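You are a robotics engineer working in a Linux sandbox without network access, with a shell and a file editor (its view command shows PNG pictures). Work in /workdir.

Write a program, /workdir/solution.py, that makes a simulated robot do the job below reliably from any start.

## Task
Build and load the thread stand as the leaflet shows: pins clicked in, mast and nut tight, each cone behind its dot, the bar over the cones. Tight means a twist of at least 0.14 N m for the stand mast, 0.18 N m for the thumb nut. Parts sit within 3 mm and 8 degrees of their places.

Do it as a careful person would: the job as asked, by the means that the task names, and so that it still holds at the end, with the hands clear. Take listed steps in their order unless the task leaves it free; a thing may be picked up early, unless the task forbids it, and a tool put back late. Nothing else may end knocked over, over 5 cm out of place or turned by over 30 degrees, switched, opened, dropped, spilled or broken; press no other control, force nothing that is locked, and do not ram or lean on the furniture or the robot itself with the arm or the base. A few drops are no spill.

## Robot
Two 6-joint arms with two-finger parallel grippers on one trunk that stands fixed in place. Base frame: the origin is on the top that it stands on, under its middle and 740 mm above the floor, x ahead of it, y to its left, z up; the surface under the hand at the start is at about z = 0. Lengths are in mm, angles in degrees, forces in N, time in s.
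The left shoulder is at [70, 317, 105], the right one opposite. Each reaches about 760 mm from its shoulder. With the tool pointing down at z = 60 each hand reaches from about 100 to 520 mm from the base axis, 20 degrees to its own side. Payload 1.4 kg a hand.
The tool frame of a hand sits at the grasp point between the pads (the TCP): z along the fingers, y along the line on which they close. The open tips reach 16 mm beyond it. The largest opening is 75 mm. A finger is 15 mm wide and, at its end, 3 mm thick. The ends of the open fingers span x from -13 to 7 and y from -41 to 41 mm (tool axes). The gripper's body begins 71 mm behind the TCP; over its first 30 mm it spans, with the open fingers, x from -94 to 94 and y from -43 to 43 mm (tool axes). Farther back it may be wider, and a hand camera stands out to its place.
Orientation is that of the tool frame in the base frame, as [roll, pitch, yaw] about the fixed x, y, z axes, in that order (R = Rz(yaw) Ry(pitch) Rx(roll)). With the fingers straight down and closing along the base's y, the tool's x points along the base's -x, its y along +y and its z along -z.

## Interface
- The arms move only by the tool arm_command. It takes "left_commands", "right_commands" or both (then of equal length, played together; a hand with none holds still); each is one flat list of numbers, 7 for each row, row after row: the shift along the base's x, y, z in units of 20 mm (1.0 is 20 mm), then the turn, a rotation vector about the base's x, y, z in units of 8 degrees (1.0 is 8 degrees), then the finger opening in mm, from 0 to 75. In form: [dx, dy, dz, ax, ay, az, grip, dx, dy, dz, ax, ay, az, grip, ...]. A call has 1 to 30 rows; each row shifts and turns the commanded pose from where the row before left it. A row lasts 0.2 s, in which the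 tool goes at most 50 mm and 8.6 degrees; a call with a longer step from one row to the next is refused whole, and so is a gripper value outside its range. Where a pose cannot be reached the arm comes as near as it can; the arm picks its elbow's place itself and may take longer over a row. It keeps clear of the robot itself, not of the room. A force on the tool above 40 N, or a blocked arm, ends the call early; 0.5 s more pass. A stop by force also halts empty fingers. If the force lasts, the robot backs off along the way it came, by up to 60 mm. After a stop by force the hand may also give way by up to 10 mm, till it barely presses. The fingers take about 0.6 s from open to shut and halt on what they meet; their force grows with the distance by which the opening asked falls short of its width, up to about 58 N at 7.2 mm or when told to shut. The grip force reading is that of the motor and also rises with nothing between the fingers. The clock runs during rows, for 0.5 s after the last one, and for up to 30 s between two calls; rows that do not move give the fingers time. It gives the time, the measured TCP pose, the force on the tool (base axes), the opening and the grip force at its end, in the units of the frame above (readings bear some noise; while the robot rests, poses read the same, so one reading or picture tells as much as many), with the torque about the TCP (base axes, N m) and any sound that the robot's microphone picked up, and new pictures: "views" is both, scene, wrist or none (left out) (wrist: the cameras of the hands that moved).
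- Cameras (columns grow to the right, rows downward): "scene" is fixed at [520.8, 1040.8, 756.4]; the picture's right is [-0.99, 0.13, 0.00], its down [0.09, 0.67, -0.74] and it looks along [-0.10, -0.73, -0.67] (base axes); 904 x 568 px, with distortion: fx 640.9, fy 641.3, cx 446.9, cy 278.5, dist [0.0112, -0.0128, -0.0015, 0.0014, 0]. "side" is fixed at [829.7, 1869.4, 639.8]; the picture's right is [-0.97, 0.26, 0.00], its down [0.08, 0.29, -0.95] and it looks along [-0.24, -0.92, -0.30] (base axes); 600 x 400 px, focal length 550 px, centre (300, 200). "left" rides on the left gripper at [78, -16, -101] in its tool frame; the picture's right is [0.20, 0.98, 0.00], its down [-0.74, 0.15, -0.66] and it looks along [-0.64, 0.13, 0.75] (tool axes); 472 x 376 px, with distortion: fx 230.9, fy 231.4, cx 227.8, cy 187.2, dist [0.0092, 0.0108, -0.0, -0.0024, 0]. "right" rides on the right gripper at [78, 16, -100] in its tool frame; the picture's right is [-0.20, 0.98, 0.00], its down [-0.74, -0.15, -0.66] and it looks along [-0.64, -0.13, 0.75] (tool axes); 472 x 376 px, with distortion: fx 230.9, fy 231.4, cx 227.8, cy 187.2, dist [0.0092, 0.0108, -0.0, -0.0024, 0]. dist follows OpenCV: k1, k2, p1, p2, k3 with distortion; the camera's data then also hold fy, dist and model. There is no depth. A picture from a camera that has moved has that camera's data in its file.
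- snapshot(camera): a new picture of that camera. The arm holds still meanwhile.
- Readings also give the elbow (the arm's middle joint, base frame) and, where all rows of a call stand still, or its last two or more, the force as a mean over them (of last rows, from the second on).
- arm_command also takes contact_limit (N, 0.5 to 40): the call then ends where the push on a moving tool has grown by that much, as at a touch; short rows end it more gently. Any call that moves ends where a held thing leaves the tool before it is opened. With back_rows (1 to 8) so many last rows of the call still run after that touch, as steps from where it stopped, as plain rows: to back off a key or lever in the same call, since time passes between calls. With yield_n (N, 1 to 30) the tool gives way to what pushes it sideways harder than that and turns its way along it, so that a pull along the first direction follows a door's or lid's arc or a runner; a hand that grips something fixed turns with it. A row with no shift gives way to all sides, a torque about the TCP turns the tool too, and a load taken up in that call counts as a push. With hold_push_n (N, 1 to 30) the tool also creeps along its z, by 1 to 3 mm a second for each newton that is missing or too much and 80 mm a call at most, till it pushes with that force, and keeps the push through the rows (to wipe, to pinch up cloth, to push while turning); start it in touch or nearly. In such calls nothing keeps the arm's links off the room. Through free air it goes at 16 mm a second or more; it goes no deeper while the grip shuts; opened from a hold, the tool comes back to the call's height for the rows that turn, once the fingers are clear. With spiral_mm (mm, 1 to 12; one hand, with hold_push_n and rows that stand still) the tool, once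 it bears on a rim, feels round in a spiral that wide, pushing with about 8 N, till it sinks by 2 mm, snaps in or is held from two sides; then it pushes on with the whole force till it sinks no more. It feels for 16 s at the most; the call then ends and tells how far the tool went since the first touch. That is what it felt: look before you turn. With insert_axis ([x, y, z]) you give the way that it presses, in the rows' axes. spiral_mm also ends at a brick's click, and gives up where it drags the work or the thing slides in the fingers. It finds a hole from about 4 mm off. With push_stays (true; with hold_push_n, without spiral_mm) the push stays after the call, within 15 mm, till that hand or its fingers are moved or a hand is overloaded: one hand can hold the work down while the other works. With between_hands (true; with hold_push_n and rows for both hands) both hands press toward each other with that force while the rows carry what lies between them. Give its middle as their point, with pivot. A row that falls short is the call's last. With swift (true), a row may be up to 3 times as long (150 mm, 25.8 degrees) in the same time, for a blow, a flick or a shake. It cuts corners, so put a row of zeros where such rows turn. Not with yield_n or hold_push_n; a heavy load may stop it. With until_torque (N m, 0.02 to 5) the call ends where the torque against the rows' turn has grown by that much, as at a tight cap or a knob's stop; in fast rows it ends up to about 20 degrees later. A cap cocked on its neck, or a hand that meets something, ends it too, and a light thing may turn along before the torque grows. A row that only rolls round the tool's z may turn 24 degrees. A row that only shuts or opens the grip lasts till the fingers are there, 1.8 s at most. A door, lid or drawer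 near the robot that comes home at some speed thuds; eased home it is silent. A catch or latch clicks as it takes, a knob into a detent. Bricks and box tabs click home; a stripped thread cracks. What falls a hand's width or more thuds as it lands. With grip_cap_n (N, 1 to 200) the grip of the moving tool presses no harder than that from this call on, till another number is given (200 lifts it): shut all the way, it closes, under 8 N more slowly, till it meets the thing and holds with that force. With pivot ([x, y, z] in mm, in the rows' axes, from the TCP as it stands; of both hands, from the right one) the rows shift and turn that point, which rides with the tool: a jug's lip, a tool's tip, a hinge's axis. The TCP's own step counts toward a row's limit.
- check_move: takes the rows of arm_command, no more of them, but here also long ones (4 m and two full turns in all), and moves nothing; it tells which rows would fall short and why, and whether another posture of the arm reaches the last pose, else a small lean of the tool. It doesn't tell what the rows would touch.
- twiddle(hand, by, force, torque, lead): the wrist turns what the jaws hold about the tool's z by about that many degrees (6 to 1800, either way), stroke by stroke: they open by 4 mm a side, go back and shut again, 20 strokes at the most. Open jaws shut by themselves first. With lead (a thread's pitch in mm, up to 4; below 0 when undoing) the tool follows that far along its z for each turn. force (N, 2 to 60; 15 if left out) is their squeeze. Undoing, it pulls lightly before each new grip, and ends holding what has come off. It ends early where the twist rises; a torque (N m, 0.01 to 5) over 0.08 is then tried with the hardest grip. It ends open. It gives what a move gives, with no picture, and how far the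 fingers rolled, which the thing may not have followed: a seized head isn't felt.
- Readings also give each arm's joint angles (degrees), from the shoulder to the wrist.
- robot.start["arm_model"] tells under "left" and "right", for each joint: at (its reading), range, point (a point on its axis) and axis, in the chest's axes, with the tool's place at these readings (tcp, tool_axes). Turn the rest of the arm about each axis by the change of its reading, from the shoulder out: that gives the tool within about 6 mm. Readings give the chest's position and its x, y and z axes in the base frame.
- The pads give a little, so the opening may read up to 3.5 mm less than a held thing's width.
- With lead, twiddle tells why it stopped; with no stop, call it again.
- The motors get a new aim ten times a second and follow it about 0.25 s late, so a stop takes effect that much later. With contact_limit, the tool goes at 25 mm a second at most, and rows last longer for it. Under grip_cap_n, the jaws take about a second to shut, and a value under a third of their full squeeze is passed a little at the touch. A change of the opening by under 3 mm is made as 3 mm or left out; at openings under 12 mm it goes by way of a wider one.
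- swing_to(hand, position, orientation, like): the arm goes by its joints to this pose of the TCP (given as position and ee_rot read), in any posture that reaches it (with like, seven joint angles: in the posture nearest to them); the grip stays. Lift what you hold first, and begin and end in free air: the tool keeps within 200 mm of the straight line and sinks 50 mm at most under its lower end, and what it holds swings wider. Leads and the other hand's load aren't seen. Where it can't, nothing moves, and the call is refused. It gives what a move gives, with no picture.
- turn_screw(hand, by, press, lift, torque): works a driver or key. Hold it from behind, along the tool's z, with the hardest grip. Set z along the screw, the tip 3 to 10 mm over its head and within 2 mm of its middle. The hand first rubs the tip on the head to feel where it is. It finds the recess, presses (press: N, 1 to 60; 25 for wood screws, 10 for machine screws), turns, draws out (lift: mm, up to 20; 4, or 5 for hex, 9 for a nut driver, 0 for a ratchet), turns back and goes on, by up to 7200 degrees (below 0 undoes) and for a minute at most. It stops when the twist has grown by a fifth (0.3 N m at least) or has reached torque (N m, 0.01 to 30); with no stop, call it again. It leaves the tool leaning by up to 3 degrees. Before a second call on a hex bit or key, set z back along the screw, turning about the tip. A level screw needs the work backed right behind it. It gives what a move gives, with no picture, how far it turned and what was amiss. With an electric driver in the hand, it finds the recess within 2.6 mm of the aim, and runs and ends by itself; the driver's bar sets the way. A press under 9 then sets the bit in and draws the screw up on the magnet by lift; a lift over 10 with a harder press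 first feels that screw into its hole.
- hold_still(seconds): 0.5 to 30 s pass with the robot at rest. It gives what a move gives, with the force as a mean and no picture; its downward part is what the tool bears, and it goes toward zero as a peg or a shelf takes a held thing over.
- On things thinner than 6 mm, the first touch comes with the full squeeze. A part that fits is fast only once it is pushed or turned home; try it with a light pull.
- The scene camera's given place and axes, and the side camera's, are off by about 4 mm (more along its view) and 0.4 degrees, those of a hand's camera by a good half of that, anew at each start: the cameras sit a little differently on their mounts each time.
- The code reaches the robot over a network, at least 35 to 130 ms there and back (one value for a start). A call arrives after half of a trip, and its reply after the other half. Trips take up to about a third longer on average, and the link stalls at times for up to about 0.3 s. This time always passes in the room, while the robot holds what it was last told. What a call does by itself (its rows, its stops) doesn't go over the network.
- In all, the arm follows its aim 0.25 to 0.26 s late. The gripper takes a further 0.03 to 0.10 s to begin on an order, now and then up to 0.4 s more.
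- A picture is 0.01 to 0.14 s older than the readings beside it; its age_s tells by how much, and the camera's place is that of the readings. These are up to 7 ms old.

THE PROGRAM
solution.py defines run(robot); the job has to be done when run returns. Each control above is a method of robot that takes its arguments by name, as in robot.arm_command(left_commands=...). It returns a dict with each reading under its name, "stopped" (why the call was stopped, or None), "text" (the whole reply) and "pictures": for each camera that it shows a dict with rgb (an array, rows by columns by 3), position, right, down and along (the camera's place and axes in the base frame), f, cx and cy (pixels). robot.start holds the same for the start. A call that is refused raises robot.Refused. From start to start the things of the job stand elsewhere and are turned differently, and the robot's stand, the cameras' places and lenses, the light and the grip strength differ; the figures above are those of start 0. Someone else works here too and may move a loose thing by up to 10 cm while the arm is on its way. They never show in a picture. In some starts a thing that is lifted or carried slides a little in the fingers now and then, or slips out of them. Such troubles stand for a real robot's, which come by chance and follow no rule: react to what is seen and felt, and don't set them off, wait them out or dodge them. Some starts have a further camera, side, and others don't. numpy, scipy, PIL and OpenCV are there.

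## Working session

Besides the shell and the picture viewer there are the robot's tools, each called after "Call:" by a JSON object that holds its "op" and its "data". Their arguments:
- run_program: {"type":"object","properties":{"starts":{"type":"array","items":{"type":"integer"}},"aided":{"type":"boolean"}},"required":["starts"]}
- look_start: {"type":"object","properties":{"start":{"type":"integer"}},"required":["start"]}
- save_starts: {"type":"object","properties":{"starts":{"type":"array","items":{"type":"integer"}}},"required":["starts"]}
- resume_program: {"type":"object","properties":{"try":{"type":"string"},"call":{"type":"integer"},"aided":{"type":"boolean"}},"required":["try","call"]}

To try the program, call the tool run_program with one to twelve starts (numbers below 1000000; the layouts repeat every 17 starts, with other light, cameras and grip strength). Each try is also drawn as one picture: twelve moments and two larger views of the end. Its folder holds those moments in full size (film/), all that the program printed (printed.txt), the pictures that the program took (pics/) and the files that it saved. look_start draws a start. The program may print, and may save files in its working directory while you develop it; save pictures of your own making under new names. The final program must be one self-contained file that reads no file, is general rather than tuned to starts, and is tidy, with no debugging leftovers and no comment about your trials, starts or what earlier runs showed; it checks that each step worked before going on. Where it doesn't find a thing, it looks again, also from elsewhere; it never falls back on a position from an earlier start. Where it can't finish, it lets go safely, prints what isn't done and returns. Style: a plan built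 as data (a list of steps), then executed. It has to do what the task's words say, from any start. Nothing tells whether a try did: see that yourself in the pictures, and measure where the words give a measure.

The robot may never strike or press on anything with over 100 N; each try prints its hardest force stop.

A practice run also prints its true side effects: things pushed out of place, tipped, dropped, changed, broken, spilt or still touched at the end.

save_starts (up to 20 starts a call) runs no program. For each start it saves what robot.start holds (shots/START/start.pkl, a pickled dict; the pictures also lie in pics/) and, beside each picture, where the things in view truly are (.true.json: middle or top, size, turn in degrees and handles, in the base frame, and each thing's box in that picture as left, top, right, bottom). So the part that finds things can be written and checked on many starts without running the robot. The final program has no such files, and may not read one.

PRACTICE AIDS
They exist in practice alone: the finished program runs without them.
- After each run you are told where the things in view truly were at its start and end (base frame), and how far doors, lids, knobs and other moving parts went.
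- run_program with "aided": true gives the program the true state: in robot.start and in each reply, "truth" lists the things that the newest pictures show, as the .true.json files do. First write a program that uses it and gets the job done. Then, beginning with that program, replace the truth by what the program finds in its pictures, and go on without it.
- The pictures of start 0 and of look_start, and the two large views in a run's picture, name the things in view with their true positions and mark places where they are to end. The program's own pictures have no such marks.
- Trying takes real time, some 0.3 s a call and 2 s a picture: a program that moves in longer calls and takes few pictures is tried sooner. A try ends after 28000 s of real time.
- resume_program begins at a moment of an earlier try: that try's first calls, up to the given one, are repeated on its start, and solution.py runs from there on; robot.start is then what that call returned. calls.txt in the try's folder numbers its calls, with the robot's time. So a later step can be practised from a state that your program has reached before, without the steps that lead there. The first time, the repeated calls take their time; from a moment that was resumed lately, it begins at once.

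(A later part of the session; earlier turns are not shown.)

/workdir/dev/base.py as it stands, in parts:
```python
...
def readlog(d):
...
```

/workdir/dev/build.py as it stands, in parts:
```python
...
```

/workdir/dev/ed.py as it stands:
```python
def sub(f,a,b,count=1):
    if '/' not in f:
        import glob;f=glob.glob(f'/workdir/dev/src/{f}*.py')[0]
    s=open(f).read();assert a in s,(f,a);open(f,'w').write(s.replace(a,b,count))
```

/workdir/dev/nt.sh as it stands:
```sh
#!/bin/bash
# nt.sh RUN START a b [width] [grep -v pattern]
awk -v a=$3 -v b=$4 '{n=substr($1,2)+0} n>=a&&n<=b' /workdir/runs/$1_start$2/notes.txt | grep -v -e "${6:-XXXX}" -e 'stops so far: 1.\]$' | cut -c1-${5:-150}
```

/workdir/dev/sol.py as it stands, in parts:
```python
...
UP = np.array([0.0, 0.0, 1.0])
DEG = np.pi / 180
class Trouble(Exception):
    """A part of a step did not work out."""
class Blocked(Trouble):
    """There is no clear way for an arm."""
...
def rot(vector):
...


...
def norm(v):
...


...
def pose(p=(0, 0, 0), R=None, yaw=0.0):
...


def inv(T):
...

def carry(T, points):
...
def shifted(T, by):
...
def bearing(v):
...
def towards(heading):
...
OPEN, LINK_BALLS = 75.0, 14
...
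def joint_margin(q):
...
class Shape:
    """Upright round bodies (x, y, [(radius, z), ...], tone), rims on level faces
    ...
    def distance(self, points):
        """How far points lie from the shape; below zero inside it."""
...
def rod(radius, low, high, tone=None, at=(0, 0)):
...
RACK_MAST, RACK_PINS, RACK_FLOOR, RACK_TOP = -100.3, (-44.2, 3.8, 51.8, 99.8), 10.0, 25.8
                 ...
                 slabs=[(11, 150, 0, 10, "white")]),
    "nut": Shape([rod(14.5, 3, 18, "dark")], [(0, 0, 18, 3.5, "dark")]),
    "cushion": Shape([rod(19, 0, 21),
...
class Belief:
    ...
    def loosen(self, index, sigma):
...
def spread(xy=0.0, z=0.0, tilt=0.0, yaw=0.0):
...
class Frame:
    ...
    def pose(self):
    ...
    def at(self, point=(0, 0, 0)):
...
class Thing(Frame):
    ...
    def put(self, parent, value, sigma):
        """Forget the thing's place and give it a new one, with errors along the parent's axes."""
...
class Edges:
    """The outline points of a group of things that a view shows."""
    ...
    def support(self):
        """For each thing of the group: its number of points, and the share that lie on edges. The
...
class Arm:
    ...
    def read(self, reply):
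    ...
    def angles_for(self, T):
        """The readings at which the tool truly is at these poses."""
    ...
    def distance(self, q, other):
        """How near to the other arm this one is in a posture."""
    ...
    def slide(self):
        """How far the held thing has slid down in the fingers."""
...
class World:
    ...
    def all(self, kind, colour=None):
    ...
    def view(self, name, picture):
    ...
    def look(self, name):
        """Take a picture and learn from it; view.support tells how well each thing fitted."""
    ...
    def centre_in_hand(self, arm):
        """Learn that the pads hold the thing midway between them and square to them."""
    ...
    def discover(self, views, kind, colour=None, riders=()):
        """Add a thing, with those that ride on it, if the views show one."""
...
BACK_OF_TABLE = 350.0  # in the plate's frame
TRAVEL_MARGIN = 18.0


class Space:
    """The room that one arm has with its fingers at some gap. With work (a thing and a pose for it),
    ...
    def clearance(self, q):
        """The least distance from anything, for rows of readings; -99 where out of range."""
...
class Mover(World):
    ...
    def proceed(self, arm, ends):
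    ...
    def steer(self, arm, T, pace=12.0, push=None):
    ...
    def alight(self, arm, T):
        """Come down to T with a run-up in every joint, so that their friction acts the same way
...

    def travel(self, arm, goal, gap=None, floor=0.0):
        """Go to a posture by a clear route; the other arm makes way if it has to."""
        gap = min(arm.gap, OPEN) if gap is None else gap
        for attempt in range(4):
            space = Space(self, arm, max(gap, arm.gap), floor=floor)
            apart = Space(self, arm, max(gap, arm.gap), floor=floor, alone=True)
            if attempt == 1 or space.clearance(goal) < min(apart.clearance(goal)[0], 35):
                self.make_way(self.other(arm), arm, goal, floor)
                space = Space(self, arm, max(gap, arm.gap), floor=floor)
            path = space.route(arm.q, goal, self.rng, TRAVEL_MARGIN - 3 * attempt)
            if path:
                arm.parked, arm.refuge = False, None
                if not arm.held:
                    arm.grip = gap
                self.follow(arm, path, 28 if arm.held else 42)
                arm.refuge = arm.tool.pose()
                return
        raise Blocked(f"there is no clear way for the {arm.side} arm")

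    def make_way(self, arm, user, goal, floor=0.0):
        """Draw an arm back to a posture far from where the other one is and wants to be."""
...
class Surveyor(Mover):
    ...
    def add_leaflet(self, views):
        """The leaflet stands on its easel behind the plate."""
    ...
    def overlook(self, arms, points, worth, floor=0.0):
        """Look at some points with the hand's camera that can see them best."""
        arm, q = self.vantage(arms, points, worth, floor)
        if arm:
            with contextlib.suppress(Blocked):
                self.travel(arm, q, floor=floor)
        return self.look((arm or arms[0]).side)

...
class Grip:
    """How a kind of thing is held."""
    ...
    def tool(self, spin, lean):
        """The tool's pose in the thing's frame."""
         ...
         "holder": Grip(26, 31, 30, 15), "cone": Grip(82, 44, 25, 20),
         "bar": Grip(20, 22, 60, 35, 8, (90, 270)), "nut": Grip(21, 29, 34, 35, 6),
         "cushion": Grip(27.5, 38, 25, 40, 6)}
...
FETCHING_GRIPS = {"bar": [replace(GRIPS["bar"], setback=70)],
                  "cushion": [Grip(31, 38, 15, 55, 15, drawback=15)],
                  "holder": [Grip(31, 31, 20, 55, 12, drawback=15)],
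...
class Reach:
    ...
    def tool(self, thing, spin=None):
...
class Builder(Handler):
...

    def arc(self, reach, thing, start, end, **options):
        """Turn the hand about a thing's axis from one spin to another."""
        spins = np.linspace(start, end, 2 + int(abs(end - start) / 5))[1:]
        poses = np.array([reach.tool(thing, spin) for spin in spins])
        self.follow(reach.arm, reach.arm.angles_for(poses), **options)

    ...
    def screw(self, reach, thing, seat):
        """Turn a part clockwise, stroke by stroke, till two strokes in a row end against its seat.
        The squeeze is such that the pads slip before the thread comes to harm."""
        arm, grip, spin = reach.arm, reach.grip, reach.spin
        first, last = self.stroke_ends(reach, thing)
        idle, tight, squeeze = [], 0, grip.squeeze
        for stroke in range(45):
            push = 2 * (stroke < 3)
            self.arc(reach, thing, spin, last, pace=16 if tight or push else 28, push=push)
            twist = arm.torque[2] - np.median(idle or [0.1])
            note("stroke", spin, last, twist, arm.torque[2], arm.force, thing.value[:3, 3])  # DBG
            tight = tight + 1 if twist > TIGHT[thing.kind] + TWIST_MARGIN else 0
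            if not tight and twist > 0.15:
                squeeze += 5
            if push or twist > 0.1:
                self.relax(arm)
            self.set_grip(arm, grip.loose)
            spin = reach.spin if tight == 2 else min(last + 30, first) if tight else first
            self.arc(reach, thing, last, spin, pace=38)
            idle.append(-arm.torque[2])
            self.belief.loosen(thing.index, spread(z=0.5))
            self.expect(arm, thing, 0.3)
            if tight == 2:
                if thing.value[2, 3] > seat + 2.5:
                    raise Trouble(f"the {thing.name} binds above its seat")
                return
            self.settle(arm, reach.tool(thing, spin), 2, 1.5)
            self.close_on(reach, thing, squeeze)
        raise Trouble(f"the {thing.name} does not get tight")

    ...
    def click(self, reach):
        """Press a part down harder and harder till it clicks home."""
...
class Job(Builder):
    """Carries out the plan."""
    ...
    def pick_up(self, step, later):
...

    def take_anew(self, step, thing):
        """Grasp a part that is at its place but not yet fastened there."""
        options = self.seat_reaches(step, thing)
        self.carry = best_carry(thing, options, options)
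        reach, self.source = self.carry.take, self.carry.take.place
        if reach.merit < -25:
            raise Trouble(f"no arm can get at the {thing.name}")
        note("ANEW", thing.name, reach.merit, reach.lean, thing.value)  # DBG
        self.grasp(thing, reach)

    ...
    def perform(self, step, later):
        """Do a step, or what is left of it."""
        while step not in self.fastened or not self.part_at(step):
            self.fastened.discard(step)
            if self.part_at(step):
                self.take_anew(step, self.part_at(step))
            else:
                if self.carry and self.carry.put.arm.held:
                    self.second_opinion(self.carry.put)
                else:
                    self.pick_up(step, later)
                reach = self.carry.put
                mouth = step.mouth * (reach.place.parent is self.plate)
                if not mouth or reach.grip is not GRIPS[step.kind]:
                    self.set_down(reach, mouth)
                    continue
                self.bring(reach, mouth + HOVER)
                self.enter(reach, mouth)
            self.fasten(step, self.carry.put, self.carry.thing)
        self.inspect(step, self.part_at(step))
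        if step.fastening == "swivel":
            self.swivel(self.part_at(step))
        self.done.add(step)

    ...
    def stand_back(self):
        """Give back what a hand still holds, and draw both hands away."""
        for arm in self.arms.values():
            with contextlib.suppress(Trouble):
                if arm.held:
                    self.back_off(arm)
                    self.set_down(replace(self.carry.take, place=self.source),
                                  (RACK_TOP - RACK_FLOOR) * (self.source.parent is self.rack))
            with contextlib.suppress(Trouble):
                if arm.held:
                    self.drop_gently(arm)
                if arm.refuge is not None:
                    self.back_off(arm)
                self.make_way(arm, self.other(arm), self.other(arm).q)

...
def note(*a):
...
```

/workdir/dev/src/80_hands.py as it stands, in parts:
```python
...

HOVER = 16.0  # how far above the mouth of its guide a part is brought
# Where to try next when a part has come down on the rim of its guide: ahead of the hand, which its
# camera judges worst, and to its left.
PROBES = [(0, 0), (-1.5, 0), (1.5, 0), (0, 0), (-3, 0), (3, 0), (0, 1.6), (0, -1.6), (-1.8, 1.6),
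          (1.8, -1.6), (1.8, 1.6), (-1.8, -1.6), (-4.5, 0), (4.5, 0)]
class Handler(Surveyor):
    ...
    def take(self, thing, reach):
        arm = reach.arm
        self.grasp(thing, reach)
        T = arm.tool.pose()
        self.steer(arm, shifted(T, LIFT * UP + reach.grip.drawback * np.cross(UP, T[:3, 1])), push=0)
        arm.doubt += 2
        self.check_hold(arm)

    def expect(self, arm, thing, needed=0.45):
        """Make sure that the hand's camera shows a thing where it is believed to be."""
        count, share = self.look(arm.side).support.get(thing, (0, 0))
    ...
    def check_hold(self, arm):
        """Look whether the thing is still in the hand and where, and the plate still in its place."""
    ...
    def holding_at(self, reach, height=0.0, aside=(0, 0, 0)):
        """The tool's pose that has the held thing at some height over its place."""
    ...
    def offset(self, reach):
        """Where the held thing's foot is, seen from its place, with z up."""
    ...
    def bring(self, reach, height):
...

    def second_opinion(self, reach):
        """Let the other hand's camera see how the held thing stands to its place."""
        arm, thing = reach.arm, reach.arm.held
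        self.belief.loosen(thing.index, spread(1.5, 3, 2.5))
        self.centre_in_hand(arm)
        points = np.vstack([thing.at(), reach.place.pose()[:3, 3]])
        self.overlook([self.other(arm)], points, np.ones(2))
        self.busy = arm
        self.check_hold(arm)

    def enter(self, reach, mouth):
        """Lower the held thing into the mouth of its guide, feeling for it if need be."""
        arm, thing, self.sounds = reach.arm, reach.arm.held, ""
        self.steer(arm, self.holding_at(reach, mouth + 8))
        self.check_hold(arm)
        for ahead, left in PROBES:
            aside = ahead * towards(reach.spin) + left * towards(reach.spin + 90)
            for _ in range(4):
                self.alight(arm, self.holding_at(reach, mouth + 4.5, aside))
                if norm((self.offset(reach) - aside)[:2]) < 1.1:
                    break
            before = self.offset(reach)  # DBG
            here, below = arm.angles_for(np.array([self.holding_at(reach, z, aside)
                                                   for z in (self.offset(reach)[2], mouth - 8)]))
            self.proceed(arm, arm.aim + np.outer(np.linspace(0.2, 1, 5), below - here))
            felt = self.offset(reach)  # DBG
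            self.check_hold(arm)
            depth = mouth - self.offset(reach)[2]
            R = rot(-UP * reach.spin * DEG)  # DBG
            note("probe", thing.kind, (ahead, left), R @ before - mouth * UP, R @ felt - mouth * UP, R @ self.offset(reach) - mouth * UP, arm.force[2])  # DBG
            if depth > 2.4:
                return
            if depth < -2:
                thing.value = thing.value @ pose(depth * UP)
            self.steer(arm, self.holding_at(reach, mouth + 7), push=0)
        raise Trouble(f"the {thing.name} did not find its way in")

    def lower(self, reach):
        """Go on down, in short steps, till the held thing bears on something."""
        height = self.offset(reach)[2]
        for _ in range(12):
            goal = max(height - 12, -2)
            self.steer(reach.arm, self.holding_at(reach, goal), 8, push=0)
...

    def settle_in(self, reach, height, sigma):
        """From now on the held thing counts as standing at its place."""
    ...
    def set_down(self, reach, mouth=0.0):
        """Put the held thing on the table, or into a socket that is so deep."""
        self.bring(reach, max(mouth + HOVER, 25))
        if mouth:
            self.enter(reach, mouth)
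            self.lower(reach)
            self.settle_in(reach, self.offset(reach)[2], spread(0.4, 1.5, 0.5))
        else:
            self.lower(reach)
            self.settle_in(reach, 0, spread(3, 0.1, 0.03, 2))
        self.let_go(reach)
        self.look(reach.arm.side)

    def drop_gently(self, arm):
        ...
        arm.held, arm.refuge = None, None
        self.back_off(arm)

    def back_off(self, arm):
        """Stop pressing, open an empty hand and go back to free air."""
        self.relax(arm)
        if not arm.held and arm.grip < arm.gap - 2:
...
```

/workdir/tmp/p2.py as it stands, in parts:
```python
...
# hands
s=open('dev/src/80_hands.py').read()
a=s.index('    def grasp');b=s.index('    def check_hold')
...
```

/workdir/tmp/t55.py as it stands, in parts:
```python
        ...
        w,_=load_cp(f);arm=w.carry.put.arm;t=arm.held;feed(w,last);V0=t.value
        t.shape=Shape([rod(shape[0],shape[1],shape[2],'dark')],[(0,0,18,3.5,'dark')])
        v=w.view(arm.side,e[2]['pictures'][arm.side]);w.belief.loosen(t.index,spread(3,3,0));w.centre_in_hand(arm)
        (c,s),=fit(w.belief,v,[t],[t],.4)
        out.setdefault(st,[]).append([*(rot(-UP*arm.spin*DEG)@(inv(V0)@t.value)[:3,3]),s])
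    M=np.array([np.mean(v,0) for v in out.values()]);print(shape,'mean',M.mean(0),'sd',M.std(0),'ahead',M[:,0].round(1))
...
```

View /workdir/tmp/m.png

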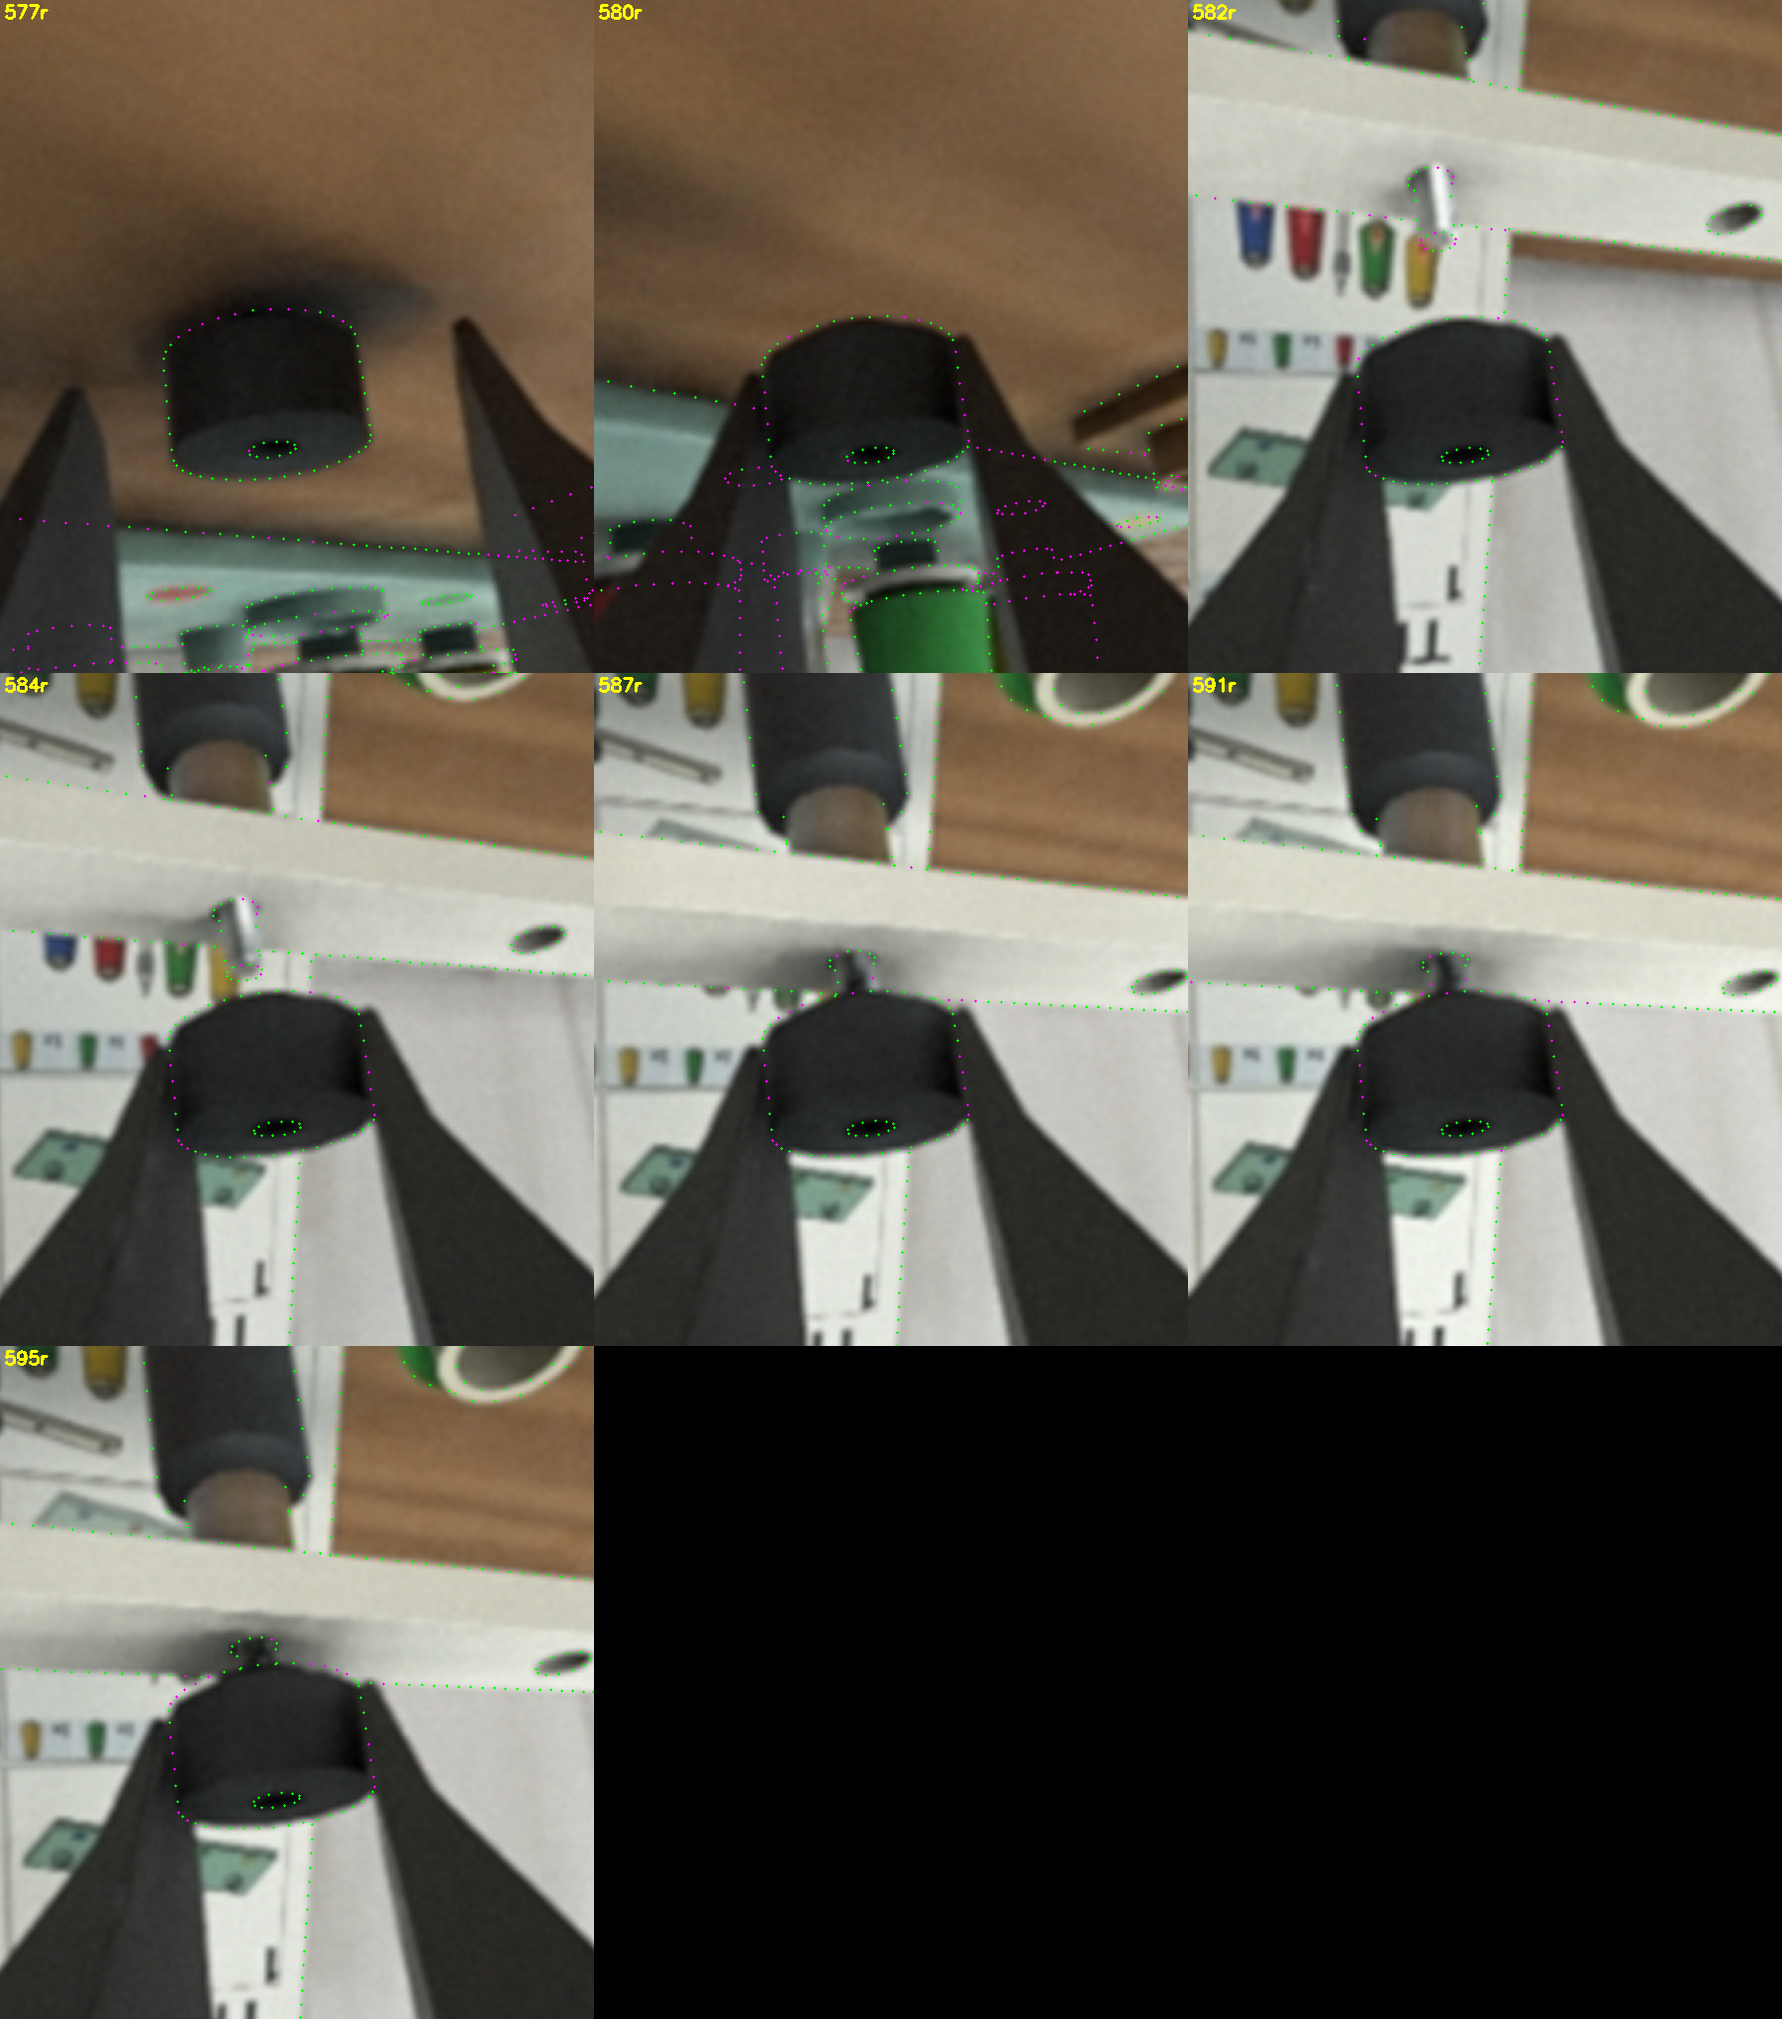

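```bash
cd /workdir && sed -i "s/t.shape=Shape(\[rod(shape\[0\],shape\[1\],shape\[2\],'dark')\]/t.shape=Shape([(0,0,[(shape[3],0),(shape[3],shape[1]),(shape[0],shape[1]),(shape[0],shape[2])],'dark')]/; s/\[:3,3\]),s\])/[:3,3]),s,np.sqrt(np.minimum(Edges(v,[t],[t]).search(2)[1]**2,1.5).mean())])/" tmp/t55.py && OMP_NUM_THREADS=1 python3 tmp/t55.py nut '[(r,a,18,b) for r in (14.5,14.1) for a in (4,5,6) for b in (8,9,10)]' | cut -c1-120
```

```text
(14.5, 4, 18, 8) mean [ 0.62  0.02 -0.24  0.92  0.45] sd [0.72 0.05 0.22 0.04 0.05] ahead [-0.2  1.9  1.7  0.7 -0.1 -0. 
(14.5, 4, 18, 9) mean [ 1.21  0.02 -0.39  0.89  0.57] sd [0.66 0.05 0.19 0.04 0.05] ahead [0.5 2.  1.9 2.2 0.4 0.6 1.1 1
(14.5, 4, 18, 10) mean [ 1.47  0.02 -0.44  0.78  0.64] sd [0.74 0.06 0.19 0.04 0.02] ahead [0.7 2.4 1.9 2.7 0.2 1.2 1.5 
(14.5, 5, 18, 8) mean [-0.01  0.03 -0.07  0.83  0.61] sd [0.54 0.05 0.17 0.05 0.06] ahead [-0.2  1.  -0.   0.8 -0.6 -0.4
(14.5, 5, 18, 9) mean [ 1.54  0.01 -0.45  0.8   0.65] sd [0.41 0.05 0.16 0.04 0.07] ahead [1.5 1.9 1.1 2.5 1.5 1.2 1.3 1
(14.5, 5, 18, 10) mean [ 2.82  0.   -0.76  0.78  0.68] sd [0.6  0.07 0.19 0.06 0.06] ahead [3.  3.2 1.4 3.7 2.7 3.  2.6 
(14.5, 6, 18, 8) mean [ 0.67  0.02 -0.24  0.8   0.6 ] sd [0.69 0.04 0.22 0.03 0.04] ahead [ 0.1  1.9  1.7  0.8 -0.1  0.2
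(14.5, 6, 18, 9) mean [ 2.19  0.   -0.62  0.83  0.6 ] sd [0.61 0.05 0.21 0.02 0.03] ahead [1.8 3.3 2.9 2.5 1.5 1.5 1.8 2
(14.5, 6, 18, 10) mean [ 3.22 -0.   -0.86  0.76  0.71] sd [0.37 0.07 0.19 0.05 0.05] ahead [2.9 3.9 3.4 3.7 2.7 3.2 2.7 
(14.1, 4, 18, 8) mean [ 0.06  0.04 -0.03  0.92  0.48] sd [0.73 0.05 0.23 0.04 0.04] ahead [-0.6  1.4  1.1  0.5 -0.8 -0.5
(14.1, 4, 18, 9) mean [ 0.56  0.04 -0.15  0.85  0.6 ] sd [0.75 0.05 0.23 0.06 0.05] ahead [ 0.2  1.4  1.1  2.1 -0.4  0.3
(14.1, 4, 18, 10) mean [ 1.09  0.04 -0.27  0.78  0.67] sd [0.94 0.05 0.27 0.04 0.03] ahead [ 1.4  1.8  1.1  3.1 -0.2  1.
(14.1, 5, 18, 8) mean [ 0.14  0.02 -0.03  0.79  0.63] sd [0.58 0.04 0.18 0.04 0.05] ahead [-0.2  1.4  0.1  0.6 -0.4 -0.3
(14.1, 5, 18, 9) mean [ 1.7   0.01 -0.42  0.81  0.62] sd [0.54 0.05 0.17 0.04 0.06] ahead [1.5 2.7 1.1 2.3 1.3 1.3 1.2 2
(14.1, 5, 18, 10) mean [ 2.9  -0.   -0.7   0.79  0.68] sd [0.54 0.06 0.2  0.04 0.06] ahead [2.9 3.8 2.  3.5 2.6 3.  2.4 
(14.1, 6, 18, 8) mean [ 0.5   0.02 -0.13  0.8   0.6 ] sd [0.73 0.04 0.23 0.03 0.03] ahead [-0.1  1.8  1.6  0.7 -0.3 -0. 
(14.1, 6, 18, 9) mean [ 2.06  0.   -0.52  0.81  0.63] sd [0.67 0.05 0.22 0.03 0.04] ahead [1.5 3.4 2.8 2.3 1.4 1.4 1.7 2
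(14.1, 6, 18, 10) mean [ 3.12 -0.01 -0.76  0.77  0.71] sd [0.42 0.06 0.19 0.04 0.05] ahead [2.8 3.9 3.4 3.5 2.6 2.9 2.6 
[0, 36, 37, 40, 45, 46, 48, 49, 50]
```

```bash
cd /workdir && OMP_NUM_THREADS=1 python3 tmp/t55.py nut '[(r,a,18,b) for r in (14.5,14.2) for a in (3.6,4,4.3) for b in (7,7.5,8)]' | cut -c1-140
```

```text
(14.5, 3.6, 18, 7) mean [ 0.4   0.03 -0.2   0.93  0.49] sd [0.97 0.04 0.29 0.04 0.06] ahead [-0.7  1.   2.3 -0.8  0.2 -0.6  0.1  1.1  1. ]
(14.5, 3.6, 18, 7.5) mean [ 0.58  0.03 -0.24  0.95  0.46] sd [0.85 0.04 0.27 0.03 0.06] ahead [-0.2  1.5  2.3 -0.  -0.2 -0.3  0.3  1.1  0.7]
(14.5, 3.6, 18, 8) mean [ 1.14  0.01 -0.37  0.95  0.42] sd [0.79 0.04 0.26 0.03 0.06] ahead [0.4 2.3 2.6 1.  0.3 0.4 0.7 1.6 1.1]
(14.5, 4, 18, 7) mean [-0.43  0.05  0.02  0.94  0.46] sd [0.81 0.05 0.26 0.04 0.05] ahead [-1.3  0.5  1.2 -0.6 -1.  -1.2 -0.9  0.  -0.6]
(14.5, 4, 18, 7.5) mean [ 0.06  0.04 -0.1   0.93  0.45] sd [0.76 0.04 0.24 0.04 0.05] ahead [-0.7  1.2  1.5 -0.1 -0.6 -0.7 -0.1  0.4 -0.2]
(14.5, 4, 18, 8) mean [ 0.62  0.02 -0.24  0.92  0.45] sd [0.72 0.05 0.22 0.04 0.05] ahead [-0.2  1.9  1.7  0.7 -0.1 -0.   0.4  0.8  0.3]
(14.5, 4.3, 18, 7) mean [-0.91  0.05  0.14  0.92  0.47] sd [0.77 0.06 0.24 0.03 0.04] ahead [-1.8  0.2  0.5 -1.  -1.5 -1.6 -1.1 -0.5 -1.5]
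(14.5, 4.3, 18, 7.5) mean [-0.35  0.05 -0.    0.91  0.47] sd [0.78 0.05 0.23 0.04 0.04] ahead [-1.1  0.9  1.  -0.4 -1.  -1.1 -0.4 -0.1 -0.9]
(14.5, 4.3, 18, 8) mean [ 0.16  0.04 -0.13  0.91  0.5 ] sd [0.76 0.05 0.22 0.04 0.05] ahead [-0.6  1.5  1.2  0.6 -0.7 -0.5  0.1  0.3 -0.5]
(14.2, 3.6, 18, 7) mean [-0.16  0.04 -0.    0.95  0.46] sd [0.89 0.05 0.27 0.04 0.07] ahead [-1.2  0.7  1.6 -1.  -0.5 -1.1 -0.4  0.5  0.1]
(14.2, 3.6, 18, 7.5) mean [ 0.19  0.03 -0.08  0.95  0.43] sd [0.79 0.04 0.26 0.04 0.06] ahead [-0.5  1.3  1.7 -0.2 -0.5 -0.5 -0.2  0.5  0.1]
(14.2, 3.6, 18, 8) mean [ 0.8   0.02 -0.23  0.95  0.42] sd [0.75 0.04 0.24 0.03 0.05] ahead [-0.   2.   2.   0.8 -0.1  0.2  0.4  1.1  0.7]
(14.2, 4, 18, 7) mean [-0.88  0.06  0.19  0.94  0.45] sd [0.75 0.05 0.25 0.04 0.05] ahead [-1.7  0.3  0.5 -0.9 -1.5 -1.6 -1.3 -0.5 -1.2]
(14.2, 4, 18, 7.5) mean [-0.32  0.05  0.04  0.92  0.45] sd [0.75 0.05 0.23 0.04 0.04] ahead [-1.   1.   0.8 -0.3 -1.1 -1.  -0.5 -0.  -0.7]
(14.2, 4, 18, 8) mean [ 0.21  0.03 -0.08  0.92  0.47] sd [0.73 0.04 0.22 0.05 0.05] ahead [-0.6  1.6  1.1  0.6 -0.6 -0.3  0.   0.4 -0.3]
(14.2, 4.3, 18, 7) mean [-1.35  0.07  0.3   0.91  0.48] sd [0.74 0.06 0.24 0.04 0.03] ahead [-2.1 -0.1 -0.1 -1.4 -2.  -2.  -1.6 -1.  -1.9]
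(14.2, 4.3, 18, 7.5) mean [-0.76  0.06  0.16  0.9   0.49] sd [0.73 0.05 0.24 0.04 0.03] ahead [-1.6  0.6  0.3 -0.4 -1.5 -1.4 -0.8 -0.7 -1.3]
(14.2, 4.3, 18, 8) mean [-0.32  0.05  0.05  0.89  0.53] sd [0.68 0.05 0.23 0.04 0.05] ahead [-0.8  0.8  0.4  0.5 -1.1 -0.9 -0.4 -0.5 -1. ]
[0, 36, 37, 40, 45, 46, 48, 49, 50]
```

```bash
cd /workdir && grep -h -B1 " stroke " runs/025_start*/notes.txt | grep " lower " | awk '{print $6}' | tr -d ']' | tr '\n' ' '; python3 - <<'E'
import sys;sys.path.insert(0,'dev')
from ed import sub
sub('20','''    "nut": Shape([rod(14.5, 3, 18, "dark")], [(0, 0, 18, 3.5, "dark")]),''',
'''    "nut": Shape([(0, 0, [(7.5, 0), (7.5, 3.8), (14.3, 3.8), (14.3, 18)], "dark")],
                 [(0, 0, 18, 3.5, "dark")]),''')
sub('70','Grip(21, 29, 34, 35, 6)','Grip(24, 29, 34, 35, 6)')
sub('70','Grip(31, 38, 15, 55, 15, drawback=15)','Grip(33.5, 38, 15, 55, 14, drawback=15)')
# travel
sub('60','''TRAVEL_MARGIN = 18.0
''','''TRAVEL_MARGIN = 18.0
ELBOW_ROOM = 130.0  # between an arm that is about to work and the other one
''')
sub('60','''    def travel(self, arm, goal, gap=None, floor=0.0):
        """Go to a posture by a clear route; the other arm makes way if it has to."""
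        gap = min(arm.gap, OPEN) if gap is None else gap
        for attempt in range(4):
            space = Space(self, arm, max(gap, arm.gap), floor=floor)
            apart = Space(self, arm, max(gap, arm.gap), floor=floor, alone=True)
            if attempt == 1 or space.clearance(goal) < min(apart.clearance(goal)[0], 35):
                self.make_way(self.other(arm), arm, goal, floor)
                space = Space(self, arm, max(gap, arm.gap), floor=floor)
''','''    def travel(self, arm, goal, gap=None, floor=0.0, room=ELBOW_ROOM):
        """Go to a posture by a clear route; the other arm makes way if it has to."""
        gap, other = min(arm.gap, OPEN) if gap is None else gap, self.other(arm)
        if joint_margin(goal) < 0:
            raise Blocked(f"the {arm.side} arm does not reach that far")
        for attempt in range(4):
            if attempt == 1 or attempt == 0 and arm.distance(goal, other) < room:
                self.make_way(other, arm, goal, floor)
            space = Space(self, arm, max(gap, arm.gap), floor=floor)
''')
sub('65','self.travel(arm, q, floor=floor)','self.travel(arm, q, floor=floor, room=0)')
# take
sub('80','''        arm.doubt += 2
        self.check_hold(arm)
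''','''        arm.doubt += 2
        self.check_hold(arm)
        if arm.slide() > SLID:
            self.steer(arm, shifted(arm.tool.pose(), arm.slide() * UP), push=0)
''')
sub('80','''HOVER = 16.0  # how far above the mouth of its guide a part is brought
''','''HOVER = 16.0  # how far above the mouth of its guide a part is brought
SLID = 3.5  # a part that has moved farther in the fingers has lost its place there
''')
s=open('dev/src/80_hands.py').read()
a=s.index('    def second_opinion');b=s.index('    def lower')
new='''    def second_opinion(self, reach):
        """Let the other cameras see how the held thing stands to its place."""
        arm, thing = reach.arm, reach.arm.held
        self.belief.loosen(thing.index, spread(3, 2, 2.5))
        self.centre_in_hand(arm)
        self.look("scene")
        points = np.vstack([thing.at(), reach.place.pose()[:3, 3]])
        self.overlook([self.other(arm)], points, np.ones(2))
        self.busy = arm
        self.check_hold(arm)

    def enter(self, reach, mouth):
        """Bring the held thing into the mouth of its guide. If it has slid in the fingers or does
        not go in at the first few tries, it gets a look from the side."""
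        arm = reach.arm
        self.bring(reach, mouth + HOVER)
        if arm.slide() < SLID and self.probe(reach, mouth, PROBES[:3]):
            return
        self.steer(arm, self.holding_at(reach, mouth + HOVER))
        self.second_opinion(reach)
        self.bring(reach, mouth + HOVER)
        if not self.probe(reach, mouth, PROBES):
            raise Trouble(f"the {arm.held.name} did not find its way in")

    def probe(self, reach, mouth, spots):
        """Lower the held thing at one spot after the other; returns whether it went in."""
        arm, thing, self.sounds = reach.arm, reach.arm.held, ""
        self.steer(arm, self.holding_at(reach, mouth + 8))
        self.check_hold(arm)
        for ahead, left in spots:
            aside = ahead * towards(reach.spin) + left * towards(reach.spin + 90)
            for _ in range(4):
                self.alight(arm, self.holding_at(reach, mouth + 4.5, aside))
                if norm((self.offset(reach) - aside)[:2]) < 1.1:
                    break
            before = self.offset(reach)  # DBG
            here, below = arm.angles_for(np.array([self.holding_at(reach, z, aside)
                                                   for z in (self.offset(reach)[2], mouth - 8)]))
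            self.proceed(arm, arm.aim + np.outer(np.linspace(0.2, 1, 5), below - here))
            felt = self.offset(reach)  # DBG
            self.check_hold(arm)
            depth = mouth - self.offset(reach)[2]
            R = rot(-UP * reach.spin * DEG)  # DBG
            note("probe", thing.kind, (ahead, left), R @ before - mouth * UP, R @ felt - mouth * UP, R @ self.offset(reach) - mouth * UP, arm.force[2])  # DBG
            if depth > 2.4:
                return True
            if depth < -2:
                thing.value = thing.value @ pose(depth * UP)
            self.steer(arm, self.holding_at(reach, mouth + 7), push=0)
        return False

'''
open('dev/src/80_hands.py','w').write(s[:a]+new+s[b:])
sub('80','''        self.bring(reach, max(mouth + HOVER, 25))
        if mouth:
            self.enter(reach, mouth)
''','''        if mouth:
            self.enter(reach, mouth)
''')
sub('80','''        else:
            self.lower(reach)
            self.settle_in(reach, 0,''','''        else:
            self.bring(reach, 25)
            self.lower(reach)
            self.settle_in(reach, 0,''')
sub('90','''                if self.carry and self.carry.put.arm.held:
                    self.second_opinion(self.carry.put)
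                else:
                    self.pick_up(step, later)
''','''                if not (self.carry and self.carry.put.arm.held):
                    self.pick_up(step, later)
''')
sub('90','''                self.bring(reach, mouth + HOVER)
                self.enter(reach, mouth)
''','''                self.enter(reach, mouth)
''')
sub('90','''        self.lower(reach)
        if step.fastening == "click":
            self.click(reach)
''','''        self.lower(reach)
        if step.kind == "mast" and self.source.parent is not self.plate and self.offset(reach)[2] < 3:
            raise Trouble("the mast has gone down beside its stud")
        if step.fastening == "click":
            self.click(reach)
''')
sub('90','''        self.back_off(arm)
        if isinstance(trouble, Astray):
''','''        self.back_off(arm)
        if isinstance(trouble, Blocked) and arm.held:
            self.give_back()
        if isinstance(trouble, Astray):
''')
sub('90','''    def take_anew(self''','''    def give_back(self):
        """Put the held thing where it came from."""
        self.set_down(replace(self.carry.take, place=self.source),
                      (RACK_TOP - RACK_FLOOR) * (self.source.parent is self.rack))

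    def take_anew(self''')
sub('90','''                    self.set_down(replace(self.carry.take, place=self.source),
                                  (RACK_TOP - RACK_FLOOR) * (self.source.parent is self.rack))
''','''                    self.give_back()
''')
sub('85','''    def arc(self, reach, thing, start, end, **options):
        """Turn the hand about a thing's axis from one spin to another."""
        spins = np.linspace(start, end, 2 + int(abs(end - start) / 5))[1:]
        poses = np.array([reach.tool(thing, spin) for spin in spins])
''','''    def arc(self, reach, thing, start, end, lift=0.0, **options):
        """Turn the hand about a thing's axis from one spin to another, lifted on the way."""
        spins = np.linspace(start, end, 2 + int(abs(end - start) / 5))[1:]
        poses = np.array([reach.tool(thing, spin) for spin in spins])
        poses[:-3, 2, 3] += lift
''')
sub('85','self.arc(reach, thing, last, spin, pace=38)','self.arc(reach, thing, last, spin, 4, pace=38)')
E
python3 dev/build.py; OMP_NUM_THREADS=1 python3 tmp/t53.py s '*nut' '35_*' '45_35*' '48_*mast'| cut -c1-200
```

```text
4.11 5.76 1.75 3.58 5.44 4.03 5.34 0.20 4.65 5.42 0.02 5.99 4.44 4.62 5.92 4.47 5.48 -0.26 4.48 5.68 3.56 4.66 3.17 4.82 4.24 5.13 0_535_nut.txt d [ 0.7  0.  -0.3] last [ 0.7  0.  -0.3] 0.84 0.84 0 ['SLID nut 0.84 0.94 0.31 P[0.53 0.01 -0.34][-0.01 0.24 -0.00]']
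36_541_nut.txt d [ 0.1 -0.  -0. ] last [ 0.   0.  -0.1] 0.79 0.79 0 []
37_541_nut.txt d [ 0.3  0.1 -0.1] last [0.2 0.1 0. ] 0.88 0.91 1 ['SLID nut 0.79 0.94 0.58 P[1.42 1.12 -0.67][-0.51 0.50 -0.00]']
40_650_nut.txt d [-0.1  0.1  0.1] last [-0.1  0.1  0.1] 0.88 0.85 0 []
45_529_nut.txt d [ 0.1 -0.2 -0.2] last [ 0.1 -0.2 -0.2] 0.97 0.97 1 ['SLID nut 0.79 0.97 0.43 P[0.89 0.46 -0.42][-0.61 1.02 -0.00]']
46_759_nut.txt d [ 0.2 -0.1 -0.2] last [-0.  -0.1 -0. ] 0.82 0.82 0 []
48_512_nut.txt d [ 1.2 -0.2 -0.5] last [ 1.3 -0.2 -0.5] 0.85 0.91 0 ['SLID nut 0.79 0.94 -0.01 P[1.06 0.16 -0.29][-0.16 0.81 -0.00']
49_578_nut.txt d [ 0. -0. -0.] last [ 1.4 -0.  -0.5] 0.79 0.94 0 ['SLID nut 0.79 0.94 0.25 P[0.77 1.05 -0.57][-1.29 1.12 0.00]']
50_537_nut.txt d [-0.3  0.1  0.1] last [-0.2  0.1  0.1] 0.91 0.88 1 ['SLID nut 0.74 0.91 0.40 P[1.18 0.77 -0.46][-0.19 0.38 -0.00]']
51_546_nut.txt d [ 1.5  0.1 -0.8] last [ 0.6  0.1 -0.3] 0.95 0.95 2 ['SLID nut 0.81 0.97 0.23 P[2.49 -0.08 -0.31][-0.02 0.48 -0.00', 'SLID nut 0.06 0.95 4.03 P[0.19 0.06 -4.19][-0.00 2.14 0.00]']
35_16_mast.txt d [-0.2  0.1 -0.4] last [-0.6  0.1 -0.2] 0.84 0.85 1 ['SLID mast 0.59 0.82 14.73 P[-0.16 0.82 -14.87][-1.70 1.18 0.']
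45_359_cone.txt d [ 0.6  0.  -0.6] last [ 0.1 -0.  -0.1] 0.83 0.84 1 ['SLID red cone 0.34 0.90 3.88 P[0.91 1.00 -5.00][0.07 -3.72 0']
48_16_mast.txt d [-0.5 -0.6  0.2] last [-0.5 -0.4 -0. ] 0.88 0.83 2 ['SLID mast 0.54 0.84 21.80 P[-0.33 0.11 -21.80][0.32 -0.31 0.']
```

```bash
cd /workdir && for f in runs/02[0-5]_start*/notes.txt; do grep -B1 -m1 " stroke " $f | grep " lower " | awk '$2!=""{t=substr($2,2)+0; if (t<200) print $6}' | tr -d ']'; done | sort -n | tr '\n' ' '; sed -i 's/self.offset(reach)\[2\] < 3:/self.offset(reach)[2] < 2.2:/' dev/src/90_plan.py; python3 dev/build.py; (OMP_NUM_THREADS=1 timeout 560 python3 tmp/t53.py s '4[059]_*' > tmp/o1.txt &); OMP_NUM_THREADS=1 timeout 560 python3 tmp/t53.py s '3[67]_*' '0_*' > tmp/o2.txt; sleep 10; python3 - <<'E'
import re,numpy as np,collections
D=collections.defaultdict(list)
for l in open('/workdir/tmp/o1.txt').readlines()+open('/workdir/tmp/o2.txt').readlines():
    k=l.split('_')[2].split('.')[0];v=[np.array(x.split(),float) for x in re.findall(r'\[([-0-9. ]+)\]',l)[:2]]
    D[k].append(np.r_[v[0],v[1]])
    if 'SLID' in l and k!='nut' or 'RECON' in l or np.abs(v[0]).max()>1: print(l[:210].rstrip())
for k,v in D.items(): print(k,len(v),np.mean(v,0).round(2),np.std(v,0).round(2))
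E
```

```text
1.75 3.06 3.17 3.56 3.58 3.97 4.02 4.03 4.11 4.24 4.27 4.28 4.32 4.44 4.47 4.48 4.48 4.53 4.57 4.62 4.65 5.99 40_17_mast.txt d [-0.9  0.1  1.1] last [-0.9  0.1  1.2] 0.90 0.89 0 []
40_255_pin.txt d [-0.4 -0.   0.4] last [-0.5 -0.1  0.5] 0.97 1.00 0 ['SLID pin 0.77 0.95 -0.50 P[0.29 0.34 1.56][0.06 -0.11 0.01]']
45_327_cone.txt d [-0.   0.1  0.3] last [ 0.  -0.   0.1] 0.93 0.93 1 ['SLID green cone 0.55 0.88 3.39 P[-0.17 0.00 -3.70][-0.00 0.2']
45_359_cone.txt d [ 0.6  0.  -0.6] last [ 0.1 -0.  -0.1] 0.83 0.84 1 ['SLID red cone 0.34 0.90 3.88 P[0.91 1.00 -5.00][0.07 -3.72 0']
36_425_cone.txt d [-0.  -0.  -0.1] last [-0.1  0.   0. ] 0.75 0.77 2 ['SLID yellow cone 0.62 0.86 1.88 P[-0.55 -0.50 -1.71][-0.72 -']
36_490_bar.txt d [-0.5  0.   0.5] last [-0.4 -0.1  0.4] 0.78 0.78 1 ['SLID bar 0.60 0.67 2.30 P[-0.02 0.11 -2.23][0.06 -0.02 0.01]']
37_16_mast.txt d [-0.9  0.1  1.2] last [-0.8  0.1  1.1] 0.89 0.90 0 []
0_166_pin.txt d [ 0. -0.  0.] last [-0.   0.  -4.6] 0.85 1.00 0 ['SLID pin 0.85 1.00 4.80 P[0.02 0.01 -4.79][-0.07 -0.01 0.01]']
0_378_cone.txt d [-1.2 -0.2  1.7] last [ 0.1  0.1 -0. ] 0.94 0.94 0 []
0_476_bar.txt d [ 2.  -1.5  1.3] last [ 2.  -1.5  1.3] 0.95 0.95 0 []
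mast 6 [-0.48  0.05  0.68 -0.42  0.05  0.6 ] [0.44 0.08 0.47 0.4  0.08 0.5 ]
pin 24 [-0.05  0.02  0.05 -0.05  0.01 -0.13] [0.11 0.05 0.11 0.1  0.06 0.94]
holder 23 [-0.06  0.02  0.06 -0.08  0.01  0.07] [0.16 0.05 0.11 0.18 0.04 0.1 ]
cone 24 [-0.04 -0.02  0.08 -0.02  0.    0.05] [0.41 0.12 0.48 0.14 0.07 0.17]
bar 6 [ 0.28 -0.23  0.27  0.28 -0.3   0.27] [0.84 0.57 0.55 0.81 0.54 0.52]
nut 6 [ 0.18  0.   -0.08  0.38  0.   -0.17] [0.26 0.1  0.13 0.52 0.1  0.2 ]
cushion 5 [-0.02  0.02 -0.02 -0.02  0.02  0.08] [0.1  0.04 0.04 0.1  0.04 0.1 ]
```

```bash
cd /workdir && dev/nt.sh 025 42 1 30 100 'settle\|inhand' | sed -E 's/ (rac|mas|pin|hol|con|cus|nut|bar)[0-9]+\/[0-9.]+//g' | head -20; cat > tmp/t56.py <<'E'
import sys;sys.path.insert(0,'/workdir/dev')
from rp import *
import sol,os
sol.note=lambda *a:None
S=[(int(os.path.basename(d)),pickle.load(open(d+'/start.pkl','rb'))) for d in glob.glob('shots/*')]
S+=[(n,readlog(f'runs/025_start{n}')[0][2]) for n in (42,45,46,48,49,50) if n not in dict(S)]
for n,st in sorted(S,key=lambda x:x[0]):
    r=R();r.start=st;w=Job(r);V=[w.view('scene',st['pictures']['scene'])]
    w.plate=w.discover(V,'plate')
    if not w.plate: print(n,'no plate');continue
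    w.add_leaflet(V);lf,=w.all('leaflet');T=inv(w.plate.pose())@lf.pose();c,s=Edges(V[0],[lf],w.things).support()[0]
    print(n,T[:3,3].round(),round(bearing(T[:3,1])-90,1),c,round(s,2),end=' | ')
E
OMP_NUM_THREADS=1 python3 tmp/t56.py
```

```text
#3 t5 look scene 
#5 t13 look left pla356/1.0 lea95/0.3 cu
#7 t17 look right pla232/1.0 lea72/0.8
#9 t20 look left pla313/0.9 lea66/0.5 co
#9 t20 CHECKPOINT 9
#10 t20 look scene pla90/1.0 lea140/0.9
#10 t20 CARRY mast 4.41 left 25 290 320 P[443.50 -0.49 29.73][-0.00 0.00 -0.04]
#13 t28 look left pla158/1.0 lea56/0.3
#16 t31 look left pla128/1.0 lea51/0.2 
#18 t33 look left pla119/1.0 lea50/0.4 
#19 t35 closed mast 24.10 P[0.11 -1.32 133.47][90.67 129.60 -20.11]
#21 t36 look left pla132/1.0 lea53/0.2 n
#23 t40 look left pla178/0.1 lea153/0.8
#23 t40 TROUBLE the plate is not where it was
#27 t46 look left lea158/0.8
#28 t46 look scene lea94/0.8 b
#30 t52 look right lea84/0.0 c
0 [195.  -5. 137.] -4.8 192 1.0 | 1 [192. -76. 137.] 6.8 150 0.97 | 2 [175. -47. 137.] -2.2 130 0.97 | 3 [177. -20. 136.] 1.3 96 1.0 | 4 [224.  -5. 136.] 2.9 216 0.97 | 5 [220.  88. 136.] -2.4 118 0.98 | 6 [215.  27. 136.] -2.6 110 1.0 | 7 [208. -81. 136.] 5.0 128 0.99 | 8 [ 168. -109.  136.] -0.7 135 0.96 | 9 [187. -35. 135.] -7.7 186 0.98 | 10 [168.  -1. 137.] -2.9 164 0.95 | 11 [193. -33. 136.] 3.8 136 1.0 | 12 [213. -28. 137.] -1.8 165 0.95 | 13 [190. -43. 137.] 6.8 176 0.99 | 14 [ 200. -116.  136.] -2.6 218 0.99 | 15 [ 175. -123.  136.] 2.7 129 0.86 | 16 [203.  -9. 137.] -2.8 133 0.99 | 17 [197.  -5. 137.] -4.8 196 1.0 | 18 [191. -80. 136.] 7.6 120 1.0 | 19 [175. -48. 136.] -2.3 112 0.97 | 20 [176. -20. 137.] 2.2 141 0.99 | 21 [222.  -5. 136.] 3.6 144 0.99 | 22 [218.  89. 136.] -3.1 117 0.97 | 23 [216.  28. 136.] -2.5 114 1.0 | 24 [209. -81. 137.] 4.9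 143 0.99 | 25 [ 167. -109.  136.] -0.7 131 0.98 | 26 [184. -34. 136.] -8.1 124 0.94 | 27 [170.  -0. 137.] -3.5 203 0.99 | 28 [191. -32. 137.] 3.8 186 1.0 | 29 no plate
30 [191. -44. 137.] 6.9 172 0.98 | 31 [ 196. -113.  137.] -2.8 153 1.0 | 32 [ 176. -122.  136.] 2.8 155 0.93 | 33 [204.  -9. 136.] -3.0 129 0.95 | 34 [196.  -4. 137.] -4.8 210 1.0 | 42 [ 166. -111.  137.] 0.2 164 0.94 | 45 [190. -32. 137.] 3.8 196 1.0 | 46 [215. -26. 136.] -1.7 138 0.99 | 48 [ 196. -113.  136.] -3.0 112 1.0 | 49 [ 176. -122.  136.] 2.9 157 0.95 | 50 [204.  -9. 137.] -2.7 145 0.95 | 51 [196.  -5. 137.] -4.9 178 1.0 | 68 [196.  -5. 137.] -4.9 184 0.99 | 
```

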